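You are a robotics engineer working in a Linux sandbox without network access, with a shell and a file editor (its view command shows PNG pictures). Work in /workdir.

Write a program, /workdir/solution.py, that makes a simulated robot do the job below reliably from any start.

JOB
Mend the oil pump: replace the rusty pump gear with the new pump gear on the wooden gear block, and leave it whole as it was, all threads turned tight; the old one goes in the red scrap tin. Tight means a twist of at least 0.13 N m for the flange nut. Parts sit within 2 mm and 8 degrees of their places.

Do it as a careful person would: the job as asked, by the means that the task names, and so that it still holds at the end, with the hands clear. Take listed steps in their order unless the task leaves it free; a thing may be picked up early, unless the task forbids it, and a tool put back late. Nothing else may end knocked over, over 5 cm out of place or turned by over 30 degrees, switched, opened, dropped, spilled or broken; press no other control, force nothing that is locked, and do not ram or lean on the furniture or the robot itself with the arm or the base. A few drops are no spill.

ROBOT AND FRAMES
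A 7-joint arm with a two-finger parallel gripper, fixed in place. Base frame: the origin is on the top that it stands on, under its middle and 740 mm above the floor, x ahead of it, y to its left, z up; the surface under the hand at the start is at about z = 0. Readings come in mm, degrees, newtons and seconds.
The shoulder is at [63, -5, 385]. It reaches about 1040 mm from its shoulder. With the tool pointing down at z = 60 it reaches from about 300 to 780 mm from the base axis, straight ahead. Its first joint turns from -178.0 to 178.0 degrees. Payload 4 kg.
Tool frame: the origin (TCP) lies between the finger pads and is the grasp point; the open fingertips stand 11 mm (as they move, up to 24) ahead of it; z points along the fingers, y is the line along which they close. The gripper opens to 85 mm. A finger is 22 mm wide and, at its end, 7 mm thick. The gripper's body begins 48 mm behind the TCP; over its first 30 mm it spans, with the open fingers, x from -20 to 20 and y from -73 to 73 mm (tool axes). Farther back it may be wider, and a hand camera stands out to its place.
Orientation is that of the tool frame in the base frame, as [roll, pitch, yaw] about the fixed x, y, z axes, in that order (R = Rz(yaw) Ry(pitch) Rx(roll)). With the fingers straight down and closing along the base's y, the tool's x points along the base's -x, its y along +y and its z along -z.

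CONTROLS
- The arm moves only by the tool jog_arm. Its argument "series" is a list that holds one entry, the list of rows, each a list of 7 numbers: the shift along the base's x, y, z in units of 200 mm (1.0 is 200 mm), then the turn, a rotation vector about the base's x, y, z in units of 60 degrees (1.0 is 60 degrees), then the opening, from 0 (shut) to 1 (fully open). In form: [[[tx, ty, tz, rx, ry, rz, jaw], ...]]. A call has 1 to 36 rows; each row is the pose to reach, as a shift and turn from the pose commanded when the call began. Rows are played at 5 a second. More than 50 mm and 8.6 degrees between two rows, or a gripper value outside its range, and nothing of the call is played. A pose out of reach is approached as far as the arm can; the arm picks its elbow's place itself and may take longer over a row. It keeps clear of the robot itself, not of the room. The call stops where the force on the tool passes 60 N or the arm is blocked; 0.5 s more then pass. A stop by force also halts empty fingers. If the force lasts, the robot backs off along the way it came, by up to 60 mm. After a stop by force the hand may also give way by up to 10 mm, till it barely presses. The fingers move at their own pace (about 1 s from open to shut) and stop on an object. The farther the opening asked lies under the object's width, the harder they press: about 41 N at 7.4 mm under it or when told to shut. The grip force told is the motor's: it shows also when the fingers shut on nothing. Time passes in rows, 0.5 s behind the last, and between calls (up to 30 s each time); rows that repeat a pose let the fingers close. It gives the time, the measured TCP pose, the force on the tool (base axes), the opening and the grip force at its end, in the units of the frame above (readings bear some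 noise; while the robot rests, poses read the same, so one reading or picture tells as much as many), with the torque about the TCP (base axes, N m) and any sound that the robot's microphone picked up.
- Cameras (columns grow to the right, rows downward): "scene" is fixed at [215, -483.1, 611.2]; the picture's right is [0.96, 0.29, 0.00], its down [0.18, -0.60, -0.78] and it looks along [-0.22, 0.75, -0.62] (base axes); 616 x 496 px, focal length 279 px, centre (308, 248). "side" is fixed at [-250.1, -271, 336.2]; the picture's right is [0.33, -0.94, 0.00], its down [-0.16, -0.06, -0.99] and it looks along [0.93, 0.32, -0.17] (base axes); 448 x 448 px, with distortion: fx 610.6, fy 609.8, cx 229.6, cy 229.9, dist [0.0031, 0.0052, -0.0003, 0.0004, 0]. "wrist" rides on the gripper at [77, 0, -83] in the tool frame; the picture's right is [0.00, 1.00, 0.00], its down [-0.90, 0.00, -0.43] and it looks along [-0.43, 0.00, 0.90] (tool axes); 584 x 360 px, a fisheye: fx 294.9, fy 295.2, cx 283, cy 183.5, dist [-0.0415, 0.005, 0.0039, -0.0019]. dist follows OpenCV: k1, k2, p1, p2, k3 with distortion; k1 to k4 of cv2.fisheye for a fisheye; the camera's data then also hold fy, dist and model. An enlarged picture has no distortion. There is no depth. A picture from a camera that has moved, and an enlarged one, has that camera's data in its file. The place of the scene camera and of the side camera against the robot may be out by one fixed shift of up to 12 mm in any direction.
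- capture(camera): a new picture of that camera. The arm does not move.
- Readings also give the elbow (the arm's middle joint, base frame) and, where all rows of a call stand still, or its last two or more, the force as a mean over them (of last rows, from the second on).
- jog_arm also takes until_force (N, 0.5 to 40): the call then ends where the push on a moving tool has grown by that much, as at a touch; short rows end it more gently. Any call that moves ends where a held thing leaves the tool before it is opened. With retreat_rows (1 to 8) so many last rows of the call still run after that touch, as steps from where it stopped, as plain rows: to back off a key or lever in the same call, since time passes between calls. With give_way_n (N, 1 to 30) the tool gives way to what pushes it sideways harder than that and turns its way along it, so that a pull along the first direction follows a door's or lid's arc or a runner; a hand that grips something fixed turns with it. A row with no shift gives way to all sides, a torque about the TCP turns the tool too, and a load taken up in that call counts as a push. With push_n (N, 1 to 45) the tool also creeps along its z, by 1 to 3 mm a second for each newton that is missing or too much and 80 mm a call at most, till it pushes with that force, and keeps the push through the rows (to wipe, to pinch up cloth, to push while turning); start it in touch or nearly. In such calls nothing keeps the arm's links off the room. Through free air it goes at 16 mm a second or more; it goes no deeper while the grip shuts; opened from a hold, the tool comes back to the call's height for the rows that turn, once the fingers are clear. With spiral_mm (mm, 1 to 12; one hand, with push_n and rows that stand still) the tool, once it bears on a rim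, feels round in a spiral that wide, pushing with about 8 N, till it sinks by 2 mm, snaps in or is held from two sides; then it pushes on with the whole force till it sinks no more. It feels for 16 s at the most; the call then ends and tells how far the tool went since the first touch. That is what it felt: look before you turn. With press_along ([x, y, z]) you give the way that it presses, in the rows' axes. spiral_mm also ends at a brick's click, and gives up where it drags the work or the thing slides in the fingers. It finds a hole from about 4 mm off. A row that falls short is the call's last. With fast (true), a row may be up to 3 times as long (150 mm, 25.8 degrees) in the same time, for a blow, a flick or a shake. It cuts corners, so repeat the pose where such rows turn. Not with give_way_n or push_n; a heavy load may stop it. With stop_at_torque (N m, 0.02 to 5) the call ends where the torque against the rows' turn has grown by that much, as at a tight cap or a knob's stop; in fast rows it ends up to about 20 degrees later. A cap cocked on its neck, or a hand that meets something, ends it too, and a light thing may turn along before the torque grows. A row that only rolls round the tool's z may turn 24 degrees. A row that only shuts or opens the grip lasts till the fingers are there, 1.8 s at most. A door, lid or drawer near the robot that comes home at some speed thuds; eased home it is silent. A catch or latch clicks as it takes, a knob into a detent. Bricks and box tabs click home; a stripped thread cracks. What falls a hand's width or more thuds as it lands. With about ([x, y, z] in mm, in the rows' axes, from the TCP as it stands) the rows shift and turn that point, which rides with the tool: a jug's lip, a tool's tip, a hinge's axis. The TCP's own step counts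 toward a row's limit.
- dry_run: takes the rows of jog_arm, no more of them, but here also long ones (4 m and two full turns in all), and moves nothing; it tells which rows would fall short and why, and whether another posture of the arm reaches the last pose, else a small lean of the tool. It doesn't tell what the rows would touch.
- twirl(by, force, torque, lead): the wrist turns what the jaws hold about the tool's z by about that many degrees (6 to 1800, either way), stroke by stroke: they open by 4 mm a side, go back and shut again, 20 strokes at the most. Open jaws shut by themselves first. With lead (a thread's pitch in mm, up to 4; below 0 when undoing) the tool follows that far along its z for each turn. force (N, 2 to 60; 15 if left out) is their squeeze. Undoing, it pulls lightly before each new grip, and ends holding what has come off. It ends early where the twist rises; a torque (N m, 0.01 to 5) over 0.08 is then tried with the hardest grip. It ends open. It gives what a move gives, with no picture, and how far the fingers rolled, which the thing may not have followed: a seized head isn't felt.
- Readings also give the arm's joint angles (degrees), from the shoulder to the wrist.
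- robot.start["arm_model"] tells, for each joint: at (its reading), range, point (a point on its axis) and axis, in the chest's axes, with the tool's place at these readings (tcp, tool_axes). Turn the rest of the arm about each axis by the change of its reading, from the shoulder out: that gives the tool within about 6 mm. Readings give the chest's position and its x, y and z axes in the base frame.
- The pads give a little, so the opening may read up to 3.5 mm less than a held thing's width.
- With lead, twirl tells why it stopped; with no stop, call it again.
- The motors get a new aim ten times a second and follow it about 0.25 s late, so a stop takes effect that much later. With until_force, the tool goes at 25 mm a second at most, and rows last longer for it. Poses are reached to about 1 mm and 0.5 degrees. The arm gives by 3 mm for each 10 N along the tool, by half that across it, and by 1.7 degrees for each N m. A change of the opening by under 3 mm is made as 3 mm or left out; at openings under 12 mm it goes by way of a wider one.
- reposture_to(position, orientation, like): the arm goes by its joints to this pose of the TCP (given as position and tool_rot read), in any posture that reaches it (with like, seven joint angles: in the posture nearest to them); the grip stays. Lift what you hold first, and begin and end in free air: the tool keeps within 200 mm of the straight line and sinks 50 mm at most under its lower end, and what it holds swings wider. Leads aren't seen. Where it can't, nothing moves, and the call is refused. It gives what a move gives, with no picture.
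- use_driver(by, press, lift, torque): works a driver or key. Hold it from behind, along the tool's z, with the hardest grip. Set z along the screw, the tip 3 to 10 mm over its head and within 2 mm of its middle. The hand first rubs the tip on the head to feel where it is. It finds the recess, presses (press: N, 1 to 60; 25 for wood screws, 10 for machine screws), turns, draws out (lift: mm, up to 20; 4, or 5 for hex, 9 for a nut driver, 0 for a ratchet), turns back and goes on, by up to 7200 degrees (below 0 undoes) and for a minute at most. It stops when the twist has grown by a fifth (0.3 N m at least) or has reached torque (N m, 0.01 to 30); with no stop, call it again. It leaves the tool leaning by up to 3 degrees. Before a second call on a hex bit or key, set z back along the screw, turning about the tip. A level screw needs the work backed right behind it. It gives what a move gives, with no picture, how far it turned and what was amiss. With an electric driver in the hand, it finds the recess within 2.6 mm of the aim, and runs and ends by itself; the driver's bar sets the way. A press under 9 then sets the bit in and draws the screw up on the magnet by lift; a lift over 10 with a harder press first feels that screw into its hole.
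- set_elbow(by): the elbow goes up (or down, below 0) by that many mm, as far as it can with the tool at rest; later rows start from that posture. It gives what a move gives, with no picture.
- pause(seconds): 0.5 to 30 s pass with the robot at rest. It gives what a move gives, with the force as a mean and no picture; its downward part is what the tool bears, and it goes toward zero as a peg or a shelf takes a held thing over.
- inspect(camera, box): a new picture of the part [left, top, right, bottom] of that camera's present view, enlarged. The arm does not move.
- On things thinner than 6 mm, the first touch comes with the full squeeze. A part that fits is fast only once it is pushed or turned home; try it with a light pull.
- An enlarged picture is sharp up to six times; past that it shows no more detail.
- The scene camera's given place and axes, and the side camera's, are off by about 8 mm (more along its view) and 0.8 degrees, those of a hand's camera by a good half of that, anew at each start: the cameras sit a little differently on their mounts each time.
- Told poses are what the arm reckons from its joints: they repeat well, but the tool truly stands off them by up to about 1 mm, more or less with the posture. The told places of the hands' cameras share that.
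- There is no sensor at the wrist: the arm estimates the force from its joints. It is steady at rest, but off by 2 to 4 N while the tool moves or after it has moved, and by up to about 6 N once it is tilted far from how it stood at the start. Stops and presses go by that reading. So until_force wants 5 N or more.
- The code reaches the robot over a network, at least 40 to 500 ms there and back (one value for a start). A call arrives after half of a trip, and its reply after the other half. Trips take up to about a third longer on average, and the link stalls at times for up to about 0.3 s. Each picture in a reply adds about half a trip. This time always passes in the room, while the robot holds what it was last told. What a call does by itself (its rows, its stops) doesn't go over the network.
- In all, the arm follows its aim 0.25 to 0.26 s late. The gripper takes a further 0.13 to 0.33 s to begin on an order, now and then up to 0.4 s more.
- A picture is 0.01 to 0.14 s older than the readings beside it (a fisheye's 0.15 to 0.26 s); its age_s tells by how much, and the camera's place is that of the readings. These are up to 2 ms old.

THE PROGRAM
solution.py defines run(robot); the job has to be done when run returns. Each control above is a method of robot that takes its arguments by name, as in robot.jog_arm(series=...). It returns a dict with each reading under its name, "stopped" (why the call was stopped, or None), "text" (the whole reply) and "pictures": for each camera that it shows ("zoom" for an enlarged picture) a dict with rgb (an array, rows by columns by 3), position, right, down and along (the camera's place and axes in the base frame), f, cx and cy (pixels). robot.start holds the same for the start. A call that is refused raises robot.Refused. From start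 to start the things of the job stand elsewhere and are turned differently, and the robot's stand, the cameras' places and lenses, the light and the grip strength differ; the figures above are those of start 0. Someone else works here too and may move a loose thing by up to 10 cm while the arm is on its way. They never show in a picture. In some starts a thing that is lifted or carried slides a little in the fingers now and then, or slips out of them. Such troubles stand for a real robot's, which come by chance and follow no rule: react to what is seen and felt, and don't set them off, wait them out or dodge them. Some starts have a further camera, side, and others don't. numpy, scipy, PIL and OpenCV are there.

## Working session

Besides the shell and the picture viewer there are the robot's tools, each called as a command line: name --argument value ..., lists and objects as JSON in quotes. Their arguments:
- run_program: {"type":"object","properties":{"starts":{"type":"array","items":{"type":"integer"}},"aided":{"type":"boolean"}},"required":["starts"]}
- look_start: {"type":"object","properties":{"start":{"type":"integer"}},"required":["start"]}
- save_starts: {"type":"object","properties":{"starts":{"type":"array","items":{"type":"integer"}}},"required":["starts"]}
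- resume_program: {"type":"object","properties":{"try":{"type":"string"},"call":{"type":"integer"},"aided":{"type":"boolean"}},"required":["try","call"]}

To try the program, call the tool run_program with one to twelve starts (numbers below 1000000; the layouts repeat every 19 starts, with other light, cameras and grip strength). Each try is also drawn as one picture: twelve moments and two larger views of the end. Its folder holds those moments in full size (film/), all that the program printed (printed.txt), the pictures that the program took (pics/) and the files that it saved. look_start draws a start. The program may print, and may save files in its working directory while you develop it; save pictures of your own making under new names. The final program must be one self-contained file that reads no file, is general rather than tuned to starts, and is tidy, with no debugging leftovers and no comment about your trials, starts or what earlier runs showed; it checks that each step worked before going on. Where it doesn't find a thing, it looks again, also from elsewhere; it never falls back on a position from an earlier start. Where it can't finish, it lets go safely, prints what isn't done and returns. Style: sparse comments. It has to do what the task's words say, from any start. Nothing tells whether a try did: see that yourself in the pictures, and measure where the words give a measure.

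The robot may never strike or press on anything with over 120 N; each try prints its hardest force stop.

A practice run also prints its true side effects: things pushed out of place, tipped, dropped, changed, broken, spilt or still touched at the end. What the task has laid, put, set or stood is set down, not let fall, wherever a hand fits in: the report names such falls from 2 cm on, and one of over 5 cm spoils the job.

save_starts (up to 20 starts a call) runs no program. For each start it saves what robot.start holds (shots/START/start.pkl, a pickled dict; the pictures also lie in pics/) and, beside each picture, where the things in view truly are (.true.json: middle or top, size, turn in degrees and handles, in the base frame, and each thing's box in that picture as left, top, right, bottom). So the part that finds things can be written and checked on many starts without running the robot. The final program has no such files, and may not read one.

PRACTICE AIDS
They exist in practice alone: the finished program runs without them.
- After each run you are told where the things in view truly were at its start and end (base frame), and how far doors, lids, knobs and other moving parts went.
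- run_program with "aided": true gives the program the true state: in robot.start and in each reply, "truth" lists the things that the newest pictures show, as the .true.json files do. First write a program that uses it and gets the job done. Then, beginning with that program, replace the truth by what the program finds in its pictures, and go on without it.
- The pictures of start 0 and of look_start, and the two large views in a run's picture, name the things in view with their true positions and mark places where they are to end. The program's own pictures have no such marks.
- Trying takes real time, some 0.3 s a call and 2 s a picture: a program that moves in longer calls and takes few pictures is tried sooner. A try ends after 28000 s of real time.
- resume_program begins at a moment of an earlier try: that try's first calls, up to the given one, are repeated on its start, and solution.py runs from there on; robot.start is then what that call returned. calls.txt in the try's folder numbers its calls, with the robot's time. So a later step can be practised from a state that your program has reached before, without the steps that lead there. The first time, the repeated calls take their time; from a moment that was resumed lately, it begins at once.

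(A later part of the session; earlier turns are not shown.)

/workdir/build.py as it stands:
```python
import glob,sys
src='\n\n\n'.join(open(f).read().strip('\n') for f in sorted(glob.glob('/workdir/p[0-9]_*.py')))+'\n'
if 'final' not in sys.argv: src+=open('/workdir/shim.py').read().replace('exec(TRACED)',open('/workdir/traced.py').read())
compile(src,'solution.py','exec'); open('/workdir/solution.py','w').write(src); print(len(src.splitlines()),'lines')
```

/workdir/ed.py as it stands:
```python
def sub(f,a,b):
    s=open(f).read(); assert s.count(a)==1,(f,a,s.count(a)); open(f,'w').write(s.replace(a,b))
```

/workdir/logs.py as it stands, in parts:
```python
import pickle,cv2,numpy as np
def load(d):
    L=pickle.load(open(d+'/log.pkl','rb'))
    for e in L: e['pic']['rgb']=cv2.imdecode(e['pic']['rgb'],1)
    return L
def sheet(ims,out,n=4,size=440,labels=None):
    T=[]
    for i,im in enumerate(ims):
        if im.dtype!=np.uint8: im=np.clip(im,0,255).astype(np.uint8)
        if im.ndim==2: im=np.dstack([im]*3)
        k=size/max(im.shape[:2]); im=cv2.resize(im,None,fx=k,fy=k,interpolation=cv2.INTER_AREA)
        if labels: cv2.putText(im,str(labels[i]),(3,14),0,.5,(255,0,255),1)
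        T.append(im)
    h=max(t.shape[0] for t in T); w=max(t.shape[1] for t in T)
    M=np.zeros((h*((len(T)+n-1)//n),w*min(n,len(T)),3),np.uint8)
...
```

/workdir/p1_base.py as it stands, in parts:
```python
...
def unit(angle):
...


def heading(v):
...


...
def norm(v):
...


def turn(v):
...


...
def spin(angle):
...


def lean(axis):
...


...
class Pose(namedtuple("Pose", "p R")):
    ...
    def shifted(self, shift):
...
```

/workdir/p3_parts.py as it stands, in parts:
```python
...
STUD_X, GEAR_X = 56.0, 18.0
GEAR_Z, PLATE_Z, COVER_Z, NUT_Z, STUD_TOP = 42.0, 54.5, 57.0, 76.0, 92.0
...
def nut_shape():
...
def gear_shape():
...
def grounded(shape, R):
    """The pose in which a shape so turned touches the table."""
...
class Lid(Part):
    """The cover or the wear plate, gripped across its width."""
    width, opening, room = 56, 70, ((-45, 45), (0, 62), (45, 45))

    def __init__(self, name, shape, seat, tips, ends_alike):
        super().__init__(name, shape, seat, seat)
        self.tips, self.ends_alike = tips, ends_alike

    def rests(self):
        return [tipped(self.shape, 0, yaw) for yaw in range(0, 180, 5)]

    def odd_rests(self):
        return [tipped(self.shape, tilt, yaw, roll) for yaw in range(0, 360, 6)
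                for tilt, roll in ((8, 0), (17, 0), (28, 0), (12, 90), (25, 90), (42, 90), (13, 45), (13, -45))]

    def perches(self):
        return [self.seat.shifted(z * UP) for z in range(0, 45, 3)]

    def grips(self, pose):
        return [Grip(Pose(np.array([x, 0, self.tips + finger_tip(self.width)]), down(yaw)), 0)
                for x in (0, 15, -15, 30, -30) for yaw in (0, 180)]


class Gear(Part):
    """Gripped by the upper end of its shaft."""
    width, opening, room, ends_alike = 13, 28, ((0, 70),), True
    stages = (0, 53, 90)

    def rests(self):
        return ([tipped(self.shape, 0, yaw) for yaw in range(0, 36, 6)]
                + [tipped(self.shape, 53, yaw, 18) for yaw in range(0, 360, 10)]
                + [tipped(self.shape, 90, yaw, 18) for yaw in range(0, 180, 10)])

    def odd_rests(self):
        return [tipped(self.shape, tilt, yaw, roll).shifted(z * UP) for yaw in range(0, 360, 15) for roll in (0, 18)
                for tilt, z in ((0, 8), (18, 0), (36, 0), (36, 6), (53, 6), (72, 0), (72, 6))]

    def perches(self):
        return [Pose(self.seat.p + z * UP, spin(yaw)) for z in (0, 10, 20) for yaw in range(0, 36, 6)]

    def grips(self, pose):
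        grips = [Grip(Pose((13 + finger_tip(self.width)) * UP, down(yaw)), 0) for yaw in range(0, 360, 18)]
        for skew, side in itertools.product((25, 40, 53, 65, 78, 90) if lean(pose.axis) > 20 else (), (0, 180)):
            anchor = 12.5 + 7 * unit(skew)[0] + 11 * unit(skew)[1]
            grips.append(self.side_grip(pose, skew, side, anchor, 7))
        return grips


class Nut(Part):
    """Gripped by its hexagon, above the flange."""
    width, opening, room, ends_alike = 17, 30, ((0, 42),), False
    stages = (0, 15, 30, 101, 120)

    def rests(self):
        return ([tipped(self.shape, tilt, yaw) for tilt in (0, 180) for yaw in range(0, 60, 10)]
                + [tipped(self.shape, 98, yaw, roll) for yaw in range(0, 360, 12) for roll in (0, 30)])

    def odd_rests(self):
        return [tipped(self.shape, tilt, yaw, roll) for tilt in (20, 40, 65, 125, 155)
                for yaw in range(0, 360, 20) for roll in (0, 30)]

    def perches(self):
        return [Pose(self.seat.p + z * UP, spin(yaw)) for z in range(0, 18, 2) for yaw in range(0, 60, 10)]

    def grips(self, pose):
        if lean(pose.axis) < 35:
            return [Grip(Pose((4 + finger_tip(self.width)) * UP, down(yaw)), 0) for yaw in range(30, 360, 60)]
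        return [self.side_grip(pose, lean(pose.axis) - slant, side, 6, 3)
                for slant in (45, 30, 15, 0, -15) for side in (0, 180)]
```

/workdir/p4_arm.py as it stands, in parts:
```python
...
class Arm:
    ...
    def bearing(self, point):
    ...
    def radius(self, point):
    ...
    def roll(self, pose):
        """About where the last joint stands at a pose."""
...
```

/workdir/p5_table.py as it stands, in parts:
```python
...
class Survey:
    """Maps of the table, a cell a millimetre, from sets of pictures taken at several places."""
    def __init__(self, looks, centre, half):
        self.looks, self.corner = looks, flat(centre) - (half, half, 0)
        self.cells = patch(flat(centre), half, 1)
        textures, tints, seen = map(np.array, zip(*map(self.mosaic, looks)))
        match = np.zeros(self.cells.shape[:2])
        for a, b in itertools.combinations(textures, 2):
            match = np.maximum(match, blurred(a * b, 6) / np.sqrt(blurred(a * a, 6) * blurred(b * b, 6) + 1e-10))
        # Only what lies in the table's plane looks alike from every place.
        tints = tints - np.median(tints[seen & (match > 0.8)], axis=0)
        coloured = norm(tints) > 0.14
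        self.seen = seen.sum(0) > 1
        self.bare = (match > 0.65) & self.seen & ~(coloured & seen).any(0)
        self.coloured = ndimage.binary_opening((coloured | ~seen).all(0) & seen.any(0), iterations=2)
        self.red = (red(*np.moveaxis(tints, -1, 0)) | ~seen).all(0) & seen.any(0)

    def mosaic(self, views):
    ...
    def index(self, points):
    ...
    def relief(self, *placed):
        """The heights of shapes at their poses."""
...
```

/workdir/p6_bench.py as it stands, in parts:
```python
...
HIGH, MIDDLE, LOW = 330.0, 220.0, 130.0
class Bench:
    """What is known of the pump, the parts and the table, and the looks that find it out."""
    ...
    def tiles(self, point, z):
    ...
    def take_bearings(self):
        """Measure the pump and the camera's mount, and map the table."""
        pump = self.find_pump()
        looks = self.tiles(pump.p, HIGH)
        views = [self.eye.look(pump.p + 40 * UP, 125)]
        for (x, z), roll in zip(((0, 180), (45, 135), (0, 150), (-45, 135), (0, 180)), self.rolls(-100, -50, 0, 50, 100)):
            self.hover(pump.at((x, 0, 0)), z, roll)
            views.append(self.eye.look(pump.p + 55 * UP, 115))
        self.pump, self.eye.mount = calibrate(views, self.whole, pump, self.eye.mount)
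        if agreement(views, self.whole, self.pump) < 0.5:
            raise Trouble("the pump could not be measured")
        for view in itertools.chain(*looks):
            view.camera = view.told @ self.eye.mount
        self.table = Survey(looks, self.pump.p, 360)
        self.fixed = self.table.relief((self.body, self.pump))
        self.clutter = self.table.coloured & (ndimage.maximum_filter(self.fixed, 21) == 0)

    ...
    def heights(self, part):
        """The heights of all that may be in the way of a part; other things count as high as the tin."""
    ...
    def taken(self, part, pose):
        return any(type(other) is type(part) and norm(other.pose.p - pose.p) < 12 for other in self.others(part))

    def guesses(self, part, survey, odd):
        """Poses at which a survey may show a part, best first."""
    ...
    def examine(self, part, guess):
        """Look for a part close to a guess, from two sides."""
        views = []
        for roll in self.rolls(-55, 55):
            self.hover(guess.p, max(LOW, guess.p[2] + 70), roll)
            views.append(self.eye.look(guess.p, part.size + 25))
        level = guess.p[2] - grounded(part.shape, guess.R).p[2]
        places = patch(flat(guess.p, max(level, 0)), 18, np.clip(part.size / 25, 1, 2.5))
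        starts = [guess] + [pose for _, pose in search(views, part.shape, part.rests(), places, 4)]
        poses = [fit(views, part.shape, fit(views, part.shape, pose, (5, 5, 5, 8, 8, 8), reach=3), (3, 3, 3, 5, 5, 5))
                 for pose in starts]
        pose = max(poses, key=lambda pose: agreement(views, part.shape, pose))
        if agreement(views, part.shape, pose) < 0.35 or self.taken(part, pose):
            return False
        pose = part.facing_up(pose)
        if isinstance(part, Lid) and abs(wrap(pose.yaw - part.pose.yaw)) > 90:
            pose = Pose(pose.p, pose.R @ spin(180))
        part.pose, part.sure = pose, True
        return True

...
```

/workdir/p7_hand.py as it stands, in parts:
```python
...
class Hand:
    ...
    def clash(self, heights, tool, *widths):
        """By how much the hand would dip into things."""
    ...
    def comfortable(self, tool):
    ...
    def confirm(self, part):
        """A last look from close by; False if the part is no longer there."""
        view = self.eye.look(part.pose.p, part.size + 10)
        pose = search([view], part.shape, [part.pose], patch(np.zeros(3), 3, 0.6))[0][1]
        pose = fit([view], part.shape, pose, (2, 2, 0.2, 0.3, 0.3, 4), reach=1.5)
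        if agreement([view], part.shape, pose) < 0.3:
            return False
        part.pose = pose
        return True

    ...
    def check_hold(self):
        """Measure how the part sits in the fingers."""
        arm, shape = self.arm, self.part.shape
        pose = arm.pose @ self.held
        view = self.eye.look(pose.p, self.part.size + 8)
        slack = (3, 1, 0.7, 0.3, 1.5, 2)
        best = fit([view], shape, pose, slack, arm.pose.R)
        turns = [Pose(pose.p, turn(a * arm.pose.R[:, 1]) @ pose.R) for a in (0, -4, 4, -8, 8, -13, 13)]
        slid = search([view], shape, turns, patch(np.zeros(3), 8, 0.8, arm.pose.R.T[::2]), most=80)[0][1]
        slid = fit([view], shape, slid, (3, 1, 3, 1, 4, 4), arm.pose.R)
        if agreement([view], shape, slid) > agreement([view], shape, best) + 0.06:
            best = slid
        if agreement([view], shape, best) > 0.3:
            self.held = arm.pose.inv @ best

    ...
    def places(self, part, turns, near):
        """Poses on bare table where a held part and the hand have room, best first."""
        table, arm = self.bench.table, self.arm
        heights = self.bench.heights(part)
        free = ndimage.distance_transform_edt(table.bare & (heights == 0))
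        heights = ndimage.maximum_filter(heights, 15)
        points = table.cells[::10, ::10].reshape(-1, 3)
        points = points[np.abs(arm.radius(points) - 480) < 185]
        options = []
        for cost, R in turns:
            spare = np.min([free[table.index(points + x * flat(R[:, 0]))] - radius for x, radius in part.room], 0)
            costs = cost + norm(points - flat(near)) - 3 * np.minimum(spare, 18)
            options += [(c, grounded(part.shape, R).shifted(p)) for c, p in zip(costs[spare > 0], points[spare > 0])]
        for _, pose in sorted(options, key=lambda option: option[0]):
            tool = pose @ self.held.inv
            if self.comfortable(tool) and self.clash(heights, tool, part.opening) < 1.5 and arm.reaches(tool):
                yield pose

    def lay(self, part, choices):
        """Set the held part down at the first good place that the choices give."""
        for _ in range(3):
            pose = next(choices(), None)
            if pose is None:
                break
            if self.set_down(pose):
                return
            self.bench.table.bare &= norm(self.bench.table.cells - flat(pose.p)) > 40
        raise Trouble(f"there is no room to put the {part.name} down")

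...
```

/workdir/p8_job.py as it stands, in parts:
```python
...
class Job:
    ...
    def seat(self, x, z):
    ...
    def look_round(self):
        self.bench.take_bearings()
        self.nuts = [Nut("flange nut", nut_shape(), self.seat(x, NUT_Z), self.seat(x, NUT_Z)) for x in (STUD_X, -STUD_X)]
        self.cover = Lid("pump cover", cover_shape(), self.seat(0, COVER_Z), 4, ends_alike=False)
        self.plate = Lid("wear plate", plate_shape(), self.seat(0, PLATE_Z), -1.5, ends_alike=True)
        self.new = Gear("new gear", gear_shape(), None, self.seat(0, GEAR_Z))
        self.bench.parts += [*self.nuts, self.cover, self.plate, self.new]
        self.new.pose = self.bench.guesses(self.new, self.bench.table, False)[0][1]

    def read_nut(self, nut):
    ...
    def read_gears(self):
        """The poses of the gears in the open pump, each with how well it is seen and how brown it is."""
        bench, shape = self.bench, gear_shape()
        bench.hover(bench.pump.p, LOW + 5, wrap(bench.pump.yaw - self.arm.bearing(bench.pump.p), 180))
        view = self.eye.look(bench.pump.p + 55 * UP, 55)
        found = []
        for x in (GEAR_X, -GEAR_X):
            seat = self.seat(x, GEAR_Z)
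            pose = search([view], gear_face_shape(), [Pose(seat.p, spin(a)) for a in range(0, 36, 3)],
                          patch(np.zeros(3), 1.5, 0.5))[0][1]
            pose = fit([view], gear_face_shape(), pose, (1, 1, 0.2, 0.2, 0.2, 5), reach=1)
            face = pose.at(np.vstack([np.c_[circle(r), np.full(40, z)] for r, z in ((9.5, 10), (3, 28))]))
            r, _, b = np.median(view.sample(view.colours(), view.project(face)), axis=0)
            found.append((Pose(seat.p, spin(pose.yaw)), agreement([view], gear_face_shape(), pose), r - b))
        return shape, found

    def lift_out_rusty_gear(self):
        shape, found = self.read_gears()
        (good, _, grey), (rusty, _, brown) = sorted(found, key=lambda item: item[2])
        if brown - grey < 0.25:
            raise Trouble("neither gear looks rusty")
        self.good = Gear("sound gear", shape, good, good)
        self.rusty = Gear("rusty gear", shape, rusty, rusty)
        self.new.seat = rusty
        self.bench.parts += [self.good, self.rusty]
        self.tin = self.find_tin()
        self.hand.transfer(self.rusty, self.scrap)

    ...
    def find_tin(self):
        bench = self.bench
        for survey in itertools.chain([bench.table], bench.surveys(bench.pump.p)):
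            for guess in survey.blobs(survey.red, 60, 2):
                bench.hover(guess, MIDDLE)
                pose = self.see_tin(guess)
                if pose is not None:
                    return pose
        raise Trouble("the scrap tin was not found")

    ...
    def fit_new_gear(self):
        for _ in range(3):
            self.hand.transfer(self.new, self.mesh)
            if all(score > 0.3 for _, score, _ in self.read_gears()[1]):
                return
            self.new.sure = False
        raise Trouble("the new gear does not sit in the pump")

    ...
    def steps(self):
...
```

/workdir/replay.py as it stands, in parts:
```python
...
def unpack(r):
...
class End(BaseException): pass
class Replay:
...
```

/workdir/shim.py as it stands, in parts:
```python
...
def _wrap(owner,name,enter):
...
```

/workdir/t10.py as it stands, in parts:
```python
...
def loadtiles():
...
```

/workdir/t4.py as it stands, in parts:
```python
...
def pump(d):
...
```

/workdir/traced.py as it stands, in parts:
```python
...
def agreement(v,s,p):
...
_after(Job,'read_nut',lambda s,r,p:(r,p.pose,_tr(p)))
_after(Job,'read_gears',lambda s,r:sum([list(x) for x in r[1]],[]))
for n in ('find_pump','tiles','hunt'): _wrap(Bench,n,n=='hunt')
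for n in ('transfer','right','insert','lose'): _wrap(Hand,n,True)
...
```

```bash
cd /workdir; cat > tt.sh <<'E'
#!/bin/bash
# tt.sh run first_call [last_call]
awk -v a=${2:-0} -v b=${3:-99999} '($1+0>=a && $1+0<=b) || $1 !~ /^[0-9]+$/' runs/$1/trace.txt | sed -E -e 's/^([0-9]+) [0-9]+ /\1 /' -e 's/\.0\b//g' -e 's/ method//' -e 's/, / /g' -e 's/ +$//' -e 's/ jog_arm//' -e 's/  +/  /g' | cut -c1-${W:-200}
E
chmod +x tt.sh; ./tt.sh 015_start0 160; echo; ./tt.sh 015_start1 160; echo;  ./tt.sh 015_start3 125
```

```text
161  ! touch  [513.8 3 69.2] w 12.70 F [0.2 0.1 0.4]
163  set_down P(513.5 3.2 32 y10.6 l0) -> True
163 transfer new gear
163  hunt new gear
167  examine P(325 103.5 25.9 y8.5 l2) True P(326 103 28 y9.4 l1) true(325 103 28 y9 l0) 0.52
168  choose_grip T(325.4 103.2 65.2 y27 l1) 0 28
170  confirm True P(326.1 103.4 28 y9.3 l1) true(325 103 28 y9 l0) 0.50
173  insert P(461.3 122 42 y26.7 l0) 44 2
175  check_hold [0.3 -0.2 37] lean 0.33 yaw 17.82 0.47 0.47 0.47
177  ! touch  [461.5 121.9 79.3] w 12.70 F [-0.9 -0.8 0.3]
181 read_gears P(486.8 147.4 42 y9 l0) 0.71 -0.02 P(461.3 122 42 y26.5 l0) 0.66 -0.01 0.71 0.66
181 transfer wear plate
182  choose_grip T(284 214.7 20.8 y45 l0) 0 70
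184  confirm True P(284.1 215.3 2.2 y44.9 l0) true(284 215 3 y-135 l0) 0.81
187  insert P(474 134.7 54.5 y44.9 l0) 46.00 1.50
189  check_hold [0.1 -0.1 18.3] lean 0.05 yaw 0.21 0.78 0.77 0.77
191  ! touch  [474.7 134.6 73.2] w 56.00 F [-0.6 -1.1 -0.1]
197 examine P(474 134.7 54.5 y44.9 l0) True P(473.9 134.6 54.9 y45.2 l1) true(473 134 55 y-135 l0) 0.65
197 transfer pump cover
198  choose_grip T(434 294.7 23.8 y45 l0) 0 70
200  confirm True P(434.5 295.3 -0.2 y45 l0) true(434 295 11 y-135 l0) 0.86
203  insert P(474 134.7 57 y44.9 l0) 41.00 1.50
205  check_hold [0.2 -0.2 23.3] lean 0.04 yaw -0.04 0.74 0.74 0.74
207  ! touch  [473.6 134.4 80.6] w 56.00 F [-1.6 -0.8 -0.2]
213 examine P(474 134.7 57 y44.9 l0) False P(474 134.7 57 y44.9 l0) true(474 135 69 y-135 l0) 0.73
213 transfer pump cover
213  hunt pump cover
217  examine P(474 134.7 57 y44.9 l0) False P(474 134.7 57 y44.9 l0) true(474 135 69 y-135 l0) 0.74
232  tiles [474 134.7 57] 220.00 -> [[View View View View] [View View View View] [View View View View]]
232  guesses False 0.29 P(443 103 57.2 y45.8 l2) 0.29 P(443 103 57.2 y45.8 l2) 0.27 P(507.3 165.5 61.2 y43.2 l6) 0.26 P(505.1 166.4 56 y44.9 l1)
236  examine P(443 103 57.2 y45.8 l2) False P(474 134.7 57 y44.9 l0) true(474 135 69 y-135 l0) 0.34
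240  examine P(507.3 165.5 61.2 y43.2 l6) True P(498.9 159.9 57.1 y45.3 l1) true(474 135 69 y-135 l0) 0.37
241  choose_grip T(498.7 160.2 81 y45 l1) 0 70
243  confirm True P(499.5 159.6 57.1 y45.1 l1) true(474 135 69 y-135 l0) 0.37
246  insert P(474 134.7 57 y44.9 l0) 41.00 1.50
248  check_hold [-0.7 0.6 26.4] lean 15.94 yaw -0.84 0.33 0.24 0.33
250  ! touch  [468.6 128.3 115.4] w 56.00 F [-3.8 -2.6 -3.5]
252  check_hold [-0.7 0.6 26.4] lean 15.94 yaw -0.84 0.29 0.28 0.28
254  ! touch  [468.2 128.7 115.4] w 56.00 F [-2.7 -1.6 -2.7]
255  ! None  [468.4 133.2 109] w 56.00 F [-5 -2.7 4.7] [('the tool went since the first touch' [-0.5 4.6 -5.2])]
256  ! touch  [469 132 95.3] w 56.00 F [-1.8 -3.3 -0.6]
257  ! it sank and bears again or is held from two sides  [466.8 132.5 95.1] w 56.00 F [-0.8 -2 -1.6] [('the tool went since the first touch' [-2 0.4 -0.1])]
259  check_hold [2.2 0.3 20.1] lean 12.00 yaw -0.19 0.32 0.20 0.32
261  ! touch  [468.5 131.7 96] w 56.00 F [-0.3 -0.1 -1.7]
262  ! None  [470.8 130.6 94.9] w 56.00 F [-0.6 1 4.7] [('the tool went since the first touch' [1.8 -1.1 -1.1])]
264  check_hold [2.2 0.3 20.1] lean 12.00 yaw -0.19 0.32 0.30 0.30
266  ! touch  [466.9 131 109.3] w 56.00 F [-0.6 0 -3.1]
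267  ! None  [470.4 131.3 95.1] w 56.00 F [-2.2 2.6 3.2] [('the tool went since the first touch' [1.9 -0.5 -0.5])]
268  ! touch  [469.9 130.7 95.4] w 56.00 F [-2.3 1.1 -2.7]
269  ! it sank and bears again or is held from two sides  [471.4 130.8 94.9] w 56.00 F [0.3 -0.6 -1.1] [('the tool went since the first touch' [0.7 0.4 0])]
271  check_hold [-6.2 0 24.6] lean 22.87 yaw 2.47 0.38 0.28 0.38
273  ! touch  [473 133.5 119.5] w 56.00 F [-0.8 0.5 -1.5]
274  ! it sank and bears again or is held from two sides  [475.2 136.3 114.1] w 56.00 F [0 -0.8 -0.8] [('the tool went since the first touch' [2.6 2.7 -4.7])]
275  ! touch  [476 136.9 114] w 56.00 F [0 -1.3 -3]
276  ! it sank and bears again or is held from two sides  [481.8 143.7 97.4] w 56.00 F [-0.7 0.1 -0.5] [('the tool went since the first touch' [4.9 5.2 -13])]
277  ! touch  [481.1 142.7 95.1] w 56.00 F [-0.3 -0.1 -1.5]
278  ! None  [479.6 144.1 94.9] w 56.00 F [-8.8 0 6.6] [('the tool went since the first touch' [-1.2 1.3 0.1])]
279  insert raised Trouble('the arm did not get where it was sent')
279 transfer raised Trouble('the arm did not get where it was sent')
282  ! touch  [431.2 292.8 26.2] w 56.00 F [-0.3 -0.1 -2.4]
284 set_down P(434 294.7 0 y44.9 l0) -> True

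161  set_down P(69.7 389.9 2.5 y120 l0) -> True
163 read_gears P(239.7 647.9 42 y18.3 l0) 0.70 -0.00 P(239.7 611.9 42 y0 l0) 0.62 0.77 0.70 0.62
165 see_tin [352.7 459.9 0] -> P(347.7 469.9 0 y90 l0)
165 transfer rusty gear
166  choose_grip T(239.7 611.9 79.3 y72 l0) 0 28
168  confirm True P(240 612 42 y0.1 l0) true(240 612 42 y-72 l0) 0.39
173  see_tin [347.7 469.9 0] -> P(347.7 469.9 0 y90 l0)
175  ! touch  [348.4 470.5 68.9] w 12.80 F [-0.5 -0.5 -0.9]
177  set_down P(347.7 469.9 32 y-14.9 l0) -> True
177 transfer new gear
177  hunt new gear
181  examine P(129.4 495.8 31.4 y26.6 l0) True P(128 494.3 27.1 y26.8 l1) true(128 494 28 y63 l0) 0.48
182  choose_grip T(128.1 494 64.4 y81 l1) 0 28
184  confirm False P(128 494.3 27.1 y26.8 l1) true(78 541 20 y47 l90) 0.01
184  hunt new gear
188  examine P(128 494.3 27.1 y26.8 l1) False P(128 494.3 27.1 y26.8 l1) true(78 541 20 y47 l90) 0.06
203  tiles [128 494.3 27.1] 220.00 -> [[View View View View] [View View View View] [View View View View]]
203  guesses False 0.44 P(77.5 540.5 21.4 y-135.5 l89) 0.44 P(77.5 540.6 21.6 y-135.4 l89) 0.44 P(237.7 721.5 37.4 y117.9 l55) 0.36 P(199.8 724.8 32.3 y117.5 l55)
207  examine P(77.5 540.5 21.4 y-135.5 l89) True P(77.8 540.6 19.9 y-131.9 l90) true(78 541 20 y47 l90) 0.48
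208  choose_grip T(105.7 514.7 31.2 y137 l50) 40 28
210  confirm True P(77.3 541.1 19.9 y-131.8 l90) true(78 541 20 y47 l90) 0.49
213  right new gear
213  right raised Trouble('there is no room to put the new gear down')
213 transfer raised Trouble('there is no room to put the new gear down')

125  set_down P(-18.6 411.2 0 y46.1 l0) -> True
125 transfer pump cover
126  choose_grip T(91.4 361.2 80.8 y45 l0) 0 70
128  confirm True P(92 361.2 57.3 y45 l0) true(92 361 69 y45 l0) 0.72
134  ! touch  [221.8 261.3 23.7] w 56.10 F [-0.3 0 -3.3]
136  set_down P(221.4 261.2 0 y14.7 l0) -> True
136 transfer wear plate
137  choose_grip T(91.4 361.2 72.8 y45 l0) 0 70
139  confirm True P(91.9 361.1 54.6 y44.9 l0) true(92 361 55 y45 l0) 0.59
142 transfer raised Trouble('there is no room to put the wear plate down')
```

```bash
cd /workdir; cat > rp.py <<'E'
"""replay a logged run up to a call with the current pieces; returns the job"""
from replay import *
import replay as _r
class Loose(Replay):
    def __getattr__(s,name):
        def f(**kw):
            if name=='dry_run' and (s.i+1>=len(s.L) or s.L[s.i+1][0]!='dry_run'): return {}
            s.i+=1
            while s.i<len(s.L) and name!='dry_run' and s.L[s.i][0]=='dry_run': s.i+=1
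            if s.i>=s.stop or s.L[s.i][0]!=name: raise End(s.i,name)
            return unpack(s.L[s.i][2])
        return f
def upto(d,stop=None):
    job=Job(Loose('runs/'+d,stop))
    try:
        for _,step in job.steps(): step()
    except (End,Trouble) as e: print('ended',repr(e),job.arm.robot.i)
    return job
def tablemap(b,part=None):
    t=b.table; h=b.heights(part)
    im=np.dstack([t.bare*200,np.clip(h*3,0,255),(np.abs(b.arm.radius(t.cells)-480)<185)*90+t.seen*60]).astype(np.uint8)
    return im
E
cat > t12.py <<'E'
from rp import *
ims=[]
for d in ('015_start3','015_start1'):
    j=upto(d); ims.append(tablemap(j.bench,j.hand.part))
    pickle.dump((j.bench.table.bare,j.bench.heights(j.hand.part),j.hand.held.p,j.hand.held.R),open('v/%s.pkl'%d,'wb'))
    if d[-1]=='1':
        part=j.hand.part; arm=j.arm; pose=part.pose; H=j.hand
        upright = spin(-heading(pose.axis)) @ pose.R
        near = arm.hub + np.clip(arm.radius(pose.p), 480, 600) * unit(arm.bearing(pose.p))
        for tilt in part.stages:
          R = turn((0, tilt - lean(pose.axis), 0)) @ upright
          for a in (0,35,65):
            P=grounded(part.shape,spin(arm.bearing(near) + 180 + a) @ R).shifted(near); tool=P@H.held.inv
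            print(tilt,a,lean(P.axis),lean(-tool.axis),arm.roll(tool),tool.R[2,0],H.comfortable(tool),H.clash(np.zeros((721,721)),tool,28))
sheet(ims,'v/a.png',2,720)
E
time python t12.py
```

```text
ended Trouble('there is no room to put the wear plate down') 142
ended Trouble('there is no room to put the new gear down') 213
0 0 0.0 39.99999999999997 0.014925512341875447 -0.6427876096865398 False -40.94091674443089
0 35 0.0 39.99999999999997 34.35128490885296 -0.6427876096865398 False -40.94091674443089
0 65 0.0 39.99999999999997 63.95800104976391 -0.6427876096865398 False -40.94091674443089
53 0 52.99999999999996 13.000004620517197 0.010225677053398385 0.22495103272451883 True -28.352714445540542
53 35 52.99999999999996 13.000004620517197 36.50883216450768 0.22495103272451883 True -28.352714445540542
53 65 52.99999999999996 13.000004620517197 67.33546259399816 0.22495103272451883 True -28.352714445540542
90 0 89.99999999999999 50.00000169893247 0.0067662678659417 0.7660444160486243 True -7.557969490971431
90 35 89.99999999999999 50.00000169893247 37.465218107553596 0.7660444160486243 True -7.557969490971431
90 65 89.99999999999999 50.00000169893247 68.77636546594738 0.7660444160486243 True -7.557969490971431
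real	1m14.527s
user	1m52.982s
sys	0m1.607s
```

View /workdir/v/a.png

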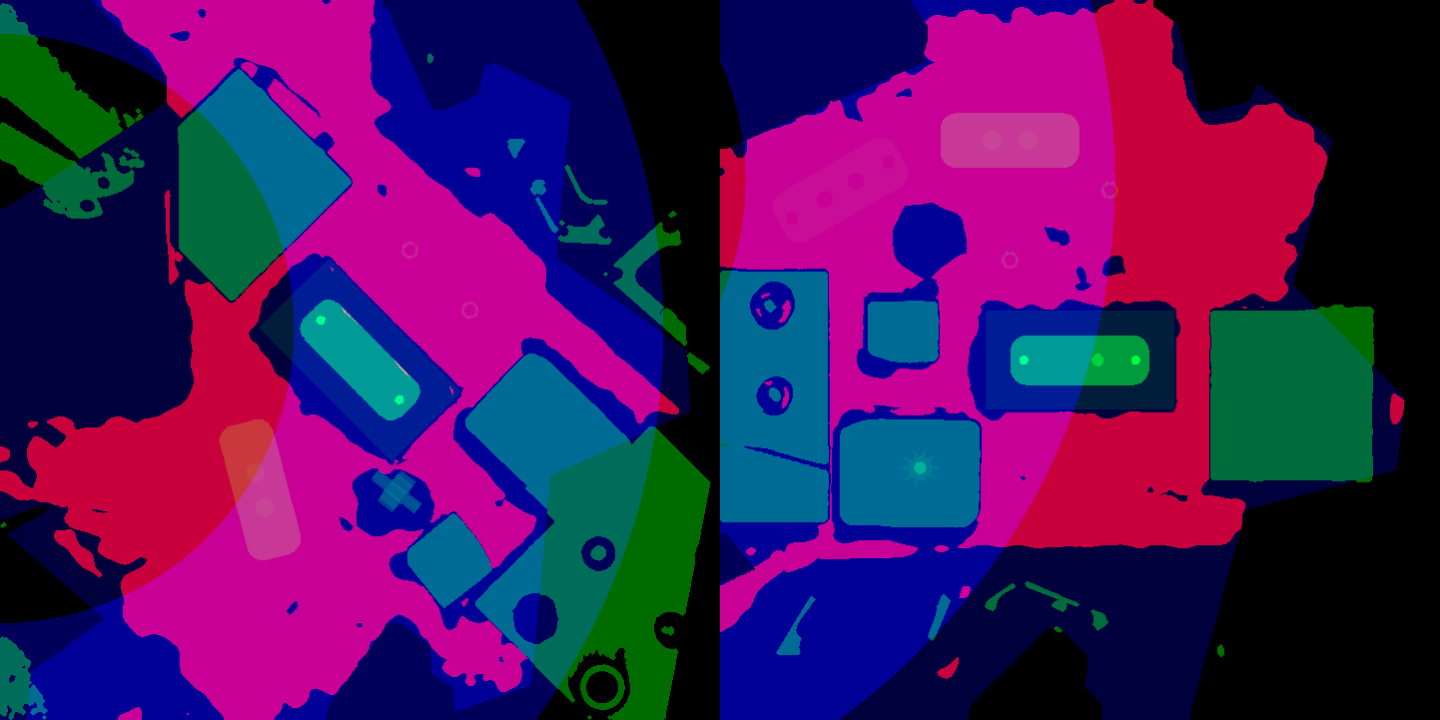

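```bash
cd /workdir; python - <<'E'
from ed import sub
sub('p5_table.py','''        self.bare = (match > 0.65) & self.seen & ~(coloured & seen).any(0)
''','''        self.bare = (match > 0.65) & self.seen & ~(coloured & seen).any(0)
        specks = ndimage.label(~self.bare)[0]
        self.floor = self.bare | (np.bincount(specks.ravel())[specks] < 900)
''')
sub('p7_hand.py','table.bare & (heights == 0)','table.floor & (heights == 0)')
sub('p7_hand.py','self.bench.table.bare &=','self.bench.table.floor &=')
sub('p6_bench.py','''        self.table = Survey(looks, self.pump.p, 360)
        self.fixed = self.table.relief((self.body, self.pump))
''','''        self.map_table(looks)

    def map_table(self, looks):
        """Map the table round the pump, and farther along it while there is little room for parts."""
        arm, visited = self.arm, [self.pump.p]
        while True:
            self.table = table = Survey(looks, self.pump.p, 440)
            free = ndimage.distance_transform_edt(table.floor) * (np.abs(arm.radius(table.cells) - 480) < 185)
            if (free > 65).sum() > 30000 or len(visited) > 2 or not (free > 30).any():
                break
            cells = table.cells[free > 30]
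            merit = np.minimum(np.min([norm(cells - place) for place in visited], 0), 260) + free[free > 30]
            visited.append(cells[merit.argmax()])
            looks = looks + self.tiles(visited[-1], HIGH)
        self.fixed = self.table.relief((self.body, self.pump))
''')
sub('p6_bench.py','type(other) is type(part) and','other.shape is part.shape and')
sub('p6_bench.py','pose) < 0.35 or self.taken','pose) < part.plain or self.taken')
sub('p7_hand.py','if agreement([view], part.shape, pose) < 0.3:','if agreement([view], part.shape, pose) < 0.8 * part.plain:')
sub('p7_hand.py','if agreement([view], shape, best) > 0.3:','if agreement([view], shape, best) > 0.85 * self.part.plain:')
sub('p3_parts.py','width, opening, room = 56, 70, ((-45, 45), (0, 62), (45, 45))','width, opening, room, plain = 56, 70, ((-45, 42), (0, 58), (45, 42)), 0.48')
sub('p3_parts.py','width, opening, room, ends_alike = 13, 28, ((0, 70),), True','width, opening, room, plain, ends_alike = 13, 28, ((0, 50),), 0.35, True')
sub('p3_parts.py','width, opening, room, ends_alike = 17, 30, ((0, 42),), False','width, opening, room, plain, ends_alike = 17, 30, ((0, 38),), 0.35, False')
sub('p7_hand.py','3 * np.minimum(spare, 18)','3 * np.minimum(spare, 22)')
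sub('p8_job.py','''        self.nuts = [Nut("flange nut", nut_shape(), self.seat(x, NUT_Z), self.seat(x, NUT_Z)) for x in (STUD_X, -STUD_X)]
''','''        shape = nut_shape()
        self.nuts = [Nut("flange nut", shape, self.seat(x, NUT_Z), self.seat(x, NUT_Z)) for x in (STUD_X, -STUD_X)]
''')
sub('p8_job.py','bench, shape = self.bench, gear_shape()','bench = self.bench')
sub('p8_job.py','return shape, found','return found')
sub('p8_job.py','''        shape, found = self.read_gears()
        (good, _, grey), (rusty, _, brown) = sorted(found, key=lambda item: item[2])''','''        (good, _, grey), (rusty, _, brown) = sorted(self.read_gears(), key=lambda item: item[2])''')
sub('p8_job.py','Gear("sound gear", shape,','Gear("sound gear", self.new.shape,')
sub('p8_job.py','Gear("rusty gear", shape,','Gear("rusty gear", self.new.shape,')
sub('p8_job.py','in self.read_gears()[1])','in self.read_gears())')
sub('traced.py','for x in r[1]],[]','for x in r],[]')
sub('traced.py',"for n in ('find_pump','tiles','hunt'): _wrap(Bench,n,n=='hunt')","for n in ('find_pump','hunt'): _wrap(Bench,n,n=='hunt')\n_after(Bench,'tiles',lambda s,r,p,z:(p,z))\n_after(Bench,'map_table',lambda s,r,l:(len(s.table.looks),int((ndimage.distance_transform_edt(s.table.floor)*(np.abs(s.arm.radius(s.table.cells)-480)<185)>65).sum())))")
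E
cat > t13.py <<'E'
from t10 import *
D=loadtiles()
for name,d in list(D.items()):
    b=Bench(Replay(name)); t=Survey(d['tiles'],d['pump'].p,440)
    free = ndimage.distance_transform_edt(t.floor) * (np.abs(b.arm.radius(t.cells) - 480) < 185)
    print(name,(free>65).sum())
E
python t13.py; python build.py
```

```text
runs/012_start22 17057
runs/013_start19 26902
runs/013_start23 37465
runs/013_start27 17048
runs/013_start33 39016
runs/013_start34 35172
runs/013_start37 5112
1516 lines
```

```bash
cd /workdir; python - <<'E'
from ed import sub
sub('p8_job.py','''        self.new.pose = self.bench.guesses(self.new, self.bench.table, False)[0][1]
''','''        guesses = [pose for _, pose in self.bench.guesses(self.new, self.bench.table, False)]
        self.new.pose = min(guesses, key=lambda pose: self.bench.fixed[self.bench.table.index(pose.p)] > 0)
''')
E
python build.py
```

```text
1517 lines
```

run_program --starts '[0,1,2,3,4,15]' --aided true

```text
start 0: the program ran to its end; ended at 774 s after 315 calls; force stops 0; side effects: none; picture: runs/016_start0/film.png
truly, at the start (base frame, mm): pump gear middle [325.0, 103.0, 28.0], turned 9.0 degrees; brass wear plate middle [474.0, 134.0, 55.0], turned -135.0 degrees; pump cover middle [474.0, 134.0, 69.0], turned -135.0 degrees; flange nut middle [513.0, 174.0, 82.0], turned -135.0 degrees; flange nut middle [434.0, 95.0, 82.0], turned -135.0 degrees; scrap top [512.0, 3.0, 4.0], turned -141.0 degrees; ribbed wooden rest middle [647.0, 258.0, 8.0], turned -135.0 degrees
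truly, at the end (base frame, mm): pump gear middle [461.0, 122.0, 42.0], turned 26.0 degrees; brass wear plate middle [473.0, 134.0, 55.0], turned -135.0 degrees; pump cover middle [474.0, 134.0, 69.0], turned -135.0 degrees; flange nut middle [513.0, 174.0, 82.0], turned 17.0 degrees; flange nut middle [434.0, 95.0, 82.0], turned 9.0 degrees; rusty pump gear middle [512.0, 2.0, 32.0], turned -134.0 degrees; scrap top [512.0, 3.0, 4.0], turned -141.0 degrees; wooden gear block middle [332.0, 35.0, 13.0], turned -135.0 degrees; red scrap tin middle [512.0, 3.0, 18.0], turned -141.0 degrees; black lock washer middle [293.0, -96.0, 19.0], turned 8.0 degrees; distance sleeve middle [233.0, -35.0, 15.0], turned -25.0 degrees; oil pump leaflet middle [617.0, -171.0, 133.0], turned -136.0 degrees; ribbed wooden rest middle [647.0, 258.0, 8.0], turned -135.0 degrees; needle bearing middle [233.0, -156.0, 22.0], turned -124.0 degrees; yellow-ringed gear middle [173.0, -95.0, 18.0], turned -36.0 degrees; left gear board middle [233.0, -156.0, 9.0], turned -135.0 degrees
The pump is mended.

start 1: the program ran to its end; ended at 881 s after 355 calls; force stops 0; side effects: none; picture: runs/016_start1/film.png
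truly, at the start (base frame, mm): pump gear middle [128.0, 494.0, 28.0], turned 63.0 degrees; brass wear plate middle [240.0, 630.0, 55.0], turned -90.0 degrees; pump cover middle [240.0, 630.0, 69.0], turned -90.0 degrees; flange nut middle [240.0, 686.0, 82.0], turned -90.0 degrees; flange nut middle [240.0, 574.0, 82.0], turned -90.0 degrees; scrap top [348.0, 471.0, 4.0], turned -91.0 degrees; black lock washer middle [275.0, 340.0, 19.0], turned 53.0 degrees; needle bearing middle [275.0, 255.0, 22.0], turned -79.0 degrees; distance sleeve middle [190.0, 340.0, 15.0], turned 20.0 degrees; red-ringed gear middle [360.0, 255.0, 22.0], turned -68.0 degrees; left gear board middle [275.0, 255.0, 9.0], turned -90.0 degrees; yellow-ringed gear middle [190.0, 255.0, 18.0], turned 9.0 degrees; wooden gear block middle [210.0, 460.0, 13.0], turned -90.0 degrees; red scrap tin middle [348.0, 471.0, 18.0], turned -91.0 degrees; grooved shift sleeve middle [275.0, 170.0, 21.0], turned -35.0 degrees; mainshaft nut middle [360.0, 170.0, 16.0], turned -90.0 degrees
truly, at the end (base frame, mm): pump gear middle [240.0, 612.0, 42.0], turned 72.0 degrees; brass wear plate middle [240.0, 630.0, 55.0], turned -90.0 degrees; pump cover middle [240.0, 630.0, 69.0], turned -90.0 degrees; flange nut middle [240.0, 686.0, 82.0], turned 61.0 degrees; flange nut middle [240.0, 574.0, 82.0], turned 63.0 degrees; rusty pump gear middle [348.0, 470.0, 32.0], turned -89.0 degrees; scrap top [348.0, 471.0, 4.0], turned -91.0 degrees; wooden gear block middle [210.0, 460.0, 13.0], turned -90.0 degrees; red scrap tin middle [348.0, 471.0, 18.0], turned -91.0 degrees; oil pump leaflet middle [523.0, 584.0, 133.0], turned -90.0 degrees; black lock washer middle [275.0, 340.0, 19.0], turned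 53.0 degrees; distance sleeve middle [190.0, 340.0, 15.0], turned 20.0 degrees; ribbed wooden rest middle [275.0, 840.0, 8.0], turned -90.0 degrees; needle bearing middle [275.0, 255.0, 22.0], turned -79.0 degrees; yellow-ringed gear middle [190.0, 255.0, 18.0], turned 9.0 degrees; left gear board middle [275.0, 255.0, 9.0], turned -90.0 degrees
The pump is mended.

start 2: the program ran to its end; ended at 448 s after 229 calls; force stops 0; side effects: none; picture: runs/016_start2/film.png
truly, at the start (base frame, mm): pump gear middle [428.0, 302.0, 28.0], turned -159.0 degrees; brass wear plate middle [615.0, 276.0, 55.0], turned -135.0 degrees; pump cover middle [615.0, 276.0, 69.0], turned -135.0 degrees; flange nut middle [655.0, 315.0, 82.0], turned -135.0 degrees; flange nut middle [576.0, 236.0, 82.0], turned -135.0 degrees; scrap top [557.0, 104.0, 4.0], turned 40.0 degrees; wooden gear block middle [474.0, 177.0, 13.0], turned -135.0 degrees; red scrap tin middle [557.0, 104.0, 18.0], turned 40.0 degrees; black lock washer middle [435.0, 46.0, 19.0], turned 8.0 degrees; distance sleeve middle [375.0, 106.0, 15.0], turned -25.0 degrees; needle bearing middle [375.0, -14.0, 22.0], turned -124.0 degrees; yellow-ringed gear middle [315.0, 46.0, 18.0], turned -36.0 degrees; left gear board middle [375.0, -14.0, 9.0], turned -135.0 degrees; red-ringed gear middle [435.0, -74.0, 22.0], turned -113.0 degrees; grooved shift sleeve middle [315.0, -74.0, 21.0], turned -80.0 degrees; brass synchro ring middle [255.0, -14.0, 20.0], turned -102.0 degrees
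truly, at the end (base frame, mm): pump gear middle [628.0, 288.0, 42.0], turned -135.0 degrees; pump gear middle [603.0, 263.0, 42.0], turned -154.0 degrees; brass wear plate middle [527.0, 379.0, 9.0], turned -141.0 degrees; pump cover middle [695.0, 186.0, 11.0], turned -135.0 degrees; flange nut middle [586.0, 383.0, 6.0], turned 41.0 degrees; flange nut middle [513.0, 318.0, 6.0], turned 48.0 degrees; rusty pump gear middle [557.0, 105.0, 32.0], turned -131.0 degrees; scrap top [557.0, 104.0, 4.0], turned 40.0 degrees; wooden gear block middle [474.0, 177.0, 13.0], turned -135.0 degrees; ribbed wooden rest middle [788.0, 400.0, 8.0], turned -135.0 degrees; red scrap tin middle [557.0, 104.0, 18.0], turned 40.0 degrees; distance sleeve middle [375.0, 106.0, 15.0], turned -25.0 degrees; black lock washer middle [435.0, 46.0, 19.0], turned 8.0 degrees; oil pump leaflet middle [871.0, 124.0, 133.0], turned -146.0 degrees; yellow-ringed gear middle [315.0, 46.0, 18.0], turned -36.0 degrees
Stopped: the fingers cannot get at the wear plate. Not done: fitting the wear plate, fitting the cover, tightening the first nut, tightening the second nut.

start 3: the program ran to its end; ended at 861 s after 384 calls; force stops 0; side effects: none; picture: runs/016_start3/film.png
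truly, at the start (base frame, mm): pump gear middle [224.0, 397.0, 20.0], turned -38.0 degrees; brass wear plate middle [92.0, 361.0, 55.0], turned 45.0 degrees; pump cover middle [92.0, 361.0, 69.0], turned 45.0 degrees; flange nut middle [52.0, 321.0, 82.0], turned 45.0 degrees; flange nut middle [131.0, 400.0, 82.0], turned 45.0 degrees; scrap top [158.0, 538.0, 4.0], turned 46.0 degrees; wooden gear block middle [285.0, 449.0, 13.0], turned 39.0 degrees; distance sleeve middle [332.0, 530.0, 15.0], turned 155.0 degrees; yellow-ringed gear middle [392.0, 591.0, 18.0], turned 144.0 degrees
truly, at the end (base frame, mm): pump gear middle [105.0, 373.0, 42.0], turned 136.0 degrees; brass wear plate middle [92.0, 361.0, 55.0], turned 45.0 degrees; pump cover middle [92.0, 361.0, 69.0], turned 45.0 degrees; flange nut middle [52.0, 321.0, 82.0], turned -163.0 degrees; flange nut middle [131.0, 400.0, 82.0], turned -178.0 degrees; rusty pump gear middle [159.0, 538.0, 32.0], turned 59.0 degrees; scrap top [158.0, 538.0, 4.0], turned 46.0 degrees; ribbed wooden rest middle [-81.0, 237.0, 8.0], turned 45.0 degrees; red scrap tin middle [158.0, 538.0, 18.0], turned 46.0 degrees; oil pump leaflet middle [-83.0, 598.0, 133.0], turned 49.0 degrees; wooden gear block middle [285.0, 449.0, 13.0], turned 39.0 degrees; black lock washer middle [272.0, 590.0, 19.0], turned -172.0 degrees; distance sleeve middle [332.0, 530.0, 15.0], turned 155.0 degrees
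The pump is mended.

start 4: the program ran to its end; ended at 867 s after 324 calls; force stops 0; side effects: none; picture: runs/016_start4/film.png
truly, at the start (base frame, mm): pump gear middle [354.0, 558.0, 28.0], turned 17.0 degrees; brass wear plate middle [240.0, 530.0, 55.0], turned -90.0 degrees; pump cover middle [240.0, 530.0, 69.0], turned -90.0 degrees; flange nut middle [240.0, 586.0, 82.0], turned -90.0 degrees; flange nut middle [240.0, 474.0, 82.0], turned -90.0 degrees; scrap top [365.0, 428.0, 4.0], turned -91.0 degrees; oil pump leaflet middle [538.0, 469.0, 133.0], turned -93.0 degrees; red scrap tin middle [365.0, 428.0, 18.0], turned -91.0 degrees; wooden gear block middle [210.0, 360.0, 13.0], turned -90.0 degrees; black lock washer middle [275.0, 240.0, 19.0], turned 53.0 degrees; distance sleeve middle [190.0, 240.0, 15.0], turned 20.0 degrees; red-ringed gear middle [360.0, 155.0, 22.0], turned -68.0 degrees; needle bearing middle [275.0, 155.0, 22.0], turned -79.0 degrees; left gear board middle [275.0, 155.0, 9.0], turned -90.0 degrees; yellow-ringed gear middle [190.0, 155.0, 18.0], turned 9.0 degrees
truly, at the end (base frame, mm): pump gear middle [240.0, 512.0, 42.0], turned 38.0 degrees; brass wear plate middle [240.0, 530.0, 55.0], turned -90.0 degrees; pump cover middle [240.0, 531.0, 69.0], turned -90.0 degrees; flange nut middle [240.0, 586.0, 82.0], turned 63.0 degrees; flange nut middle [240.0, 474.0, 82.0], turned 62.0 degrees; rusty pump gear middle [366.0, 428.0, 32.0], turned -89.0 degrees; scrap top [365.0, 428.0, 4.0], turned -91.0 degrees; wooden gear block middle [210.0, 360.0, 13.0], turned -90.0 degrees; red scrap tin middle [365.0, 428.0, 18.0], turned -91.0 degrees; black lock washer middle [275.0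, 240.0, 19.0], turned 53.0 degrees; distance sleeve middle [190.0, 240.0, 15.0], turned 20.0 degrees; oil pump leaflet middle [538.0, 469.0, 133.0], turned -93.0 degrees; ribbed wooden rest middle [275.0, 740.0, 8.0], turned -90.0 degrees; needle bearing middle [275.0, 155.0, 22.0], turned -79.0 degrees; yellow-ringed gear middle [190.0, 155.0, 18.0], turned 9.0 degrees; left gear board middle [275.0, 155.0, 9.0], turned -90.0 degrees
The pump is mended.

start 15: the program ran to its end; ended at 586 s after 257 calls; force stops 0; side effects: none; picture: runs/016_start15/film.png
truly, at the start (base frame, mm): pump gear middle [122.0, 363.0, 22.0], turned -128.0 degrees; brass wear plate middle [240.0, 530.0, 55.0], turned -90.0 degrees; pump cover middle [240.0, 530.0, 69.0], turned -90.0 degrees; flange nut middle [240.0, 586.0, 82.0], turned -90.0 degrees; flange nut middle [240.0, 474.0, 82.0], turned -90.0 degrees; scrap top [322.0, 364.0, 4.0], turned -85.0 degrees; mainshaft leaflet middle [539.0, -50.0, 133.0], turned -90.0 degrees; red-ringed gear middle [360.0, 155.0, 22.0], turned -68.0 degrees; mainshaft nut middle [360.0, 70.0, 16.0], turned -90.0 degrees; needle bearing middle [275.0, 155.0, 22.0], turned -79.0 degrees; black lock washer middle [275.0, 240.0, 19.0], turned 53.0 degrees; left gear board middle [275.0, 155.0, 9.0], turned -90.0 degrees; grooved shift sleeve middle [275.0, 70.0, 21.0], turned -35.0 degrees; red scrap tin middle [322.0, 364.0, 18.0], turned -85.0 degrees
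truly, at the end (base frame, mm): pump gear middle [240.0, 548.0, 42.0], turned -90.0 degrees; pump gear middle [122.0, 363.0, 22.0], turned -128.0 degrees; brass wear plate middle [-10.0, 510.0, 3.0], turned -90.0 degrees; pump cover middle [100.0, 531.0, 11.0], turned -90.0 degrees; flange nut middle [349.0, 590.0, 6.0], turned 92.0 degrees; flange nut middle [350.0, 490.0, 6.0], turned 91.0 degrees; rusty pump gear middle [240.0, 515.0, 59.0], turned -75.0 degrees; scrap top [322.0, 364.0, 4.0], turned -85.0 degrees; distance sleeve middle [190.0, 240.0, 15.0], turned 20.0 degrees; yellow-ringed gear middle [190.0, 155.0, 18.0], turned 9.0 degrees; wooden gear block middle [216.0, 375.0, 13.0], turned -97.0 degrees; brass synchro ring middle [190.0, 70.0, 20.0], turned -57.0 degrees; black lock washer middle [275.0, 240.0, 19.0], turned 53.0 degrees; needle bearing middle [275.0, 155.0, 22.0], turned -79.0 degrees; left gear board middle [275.0, 155.0, 9.0], turned -90.0 degrees; grooved shift sleeve middle [275.0, 70.0, 21.0], turned -35.0 degrees
Stopped: the arm did not get where it was sent. Not done: scrapping the rusty gear, fitting the new gear, fitting the wear plate, fitting the cover, tightening the first nut, tightening the second nut.
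```

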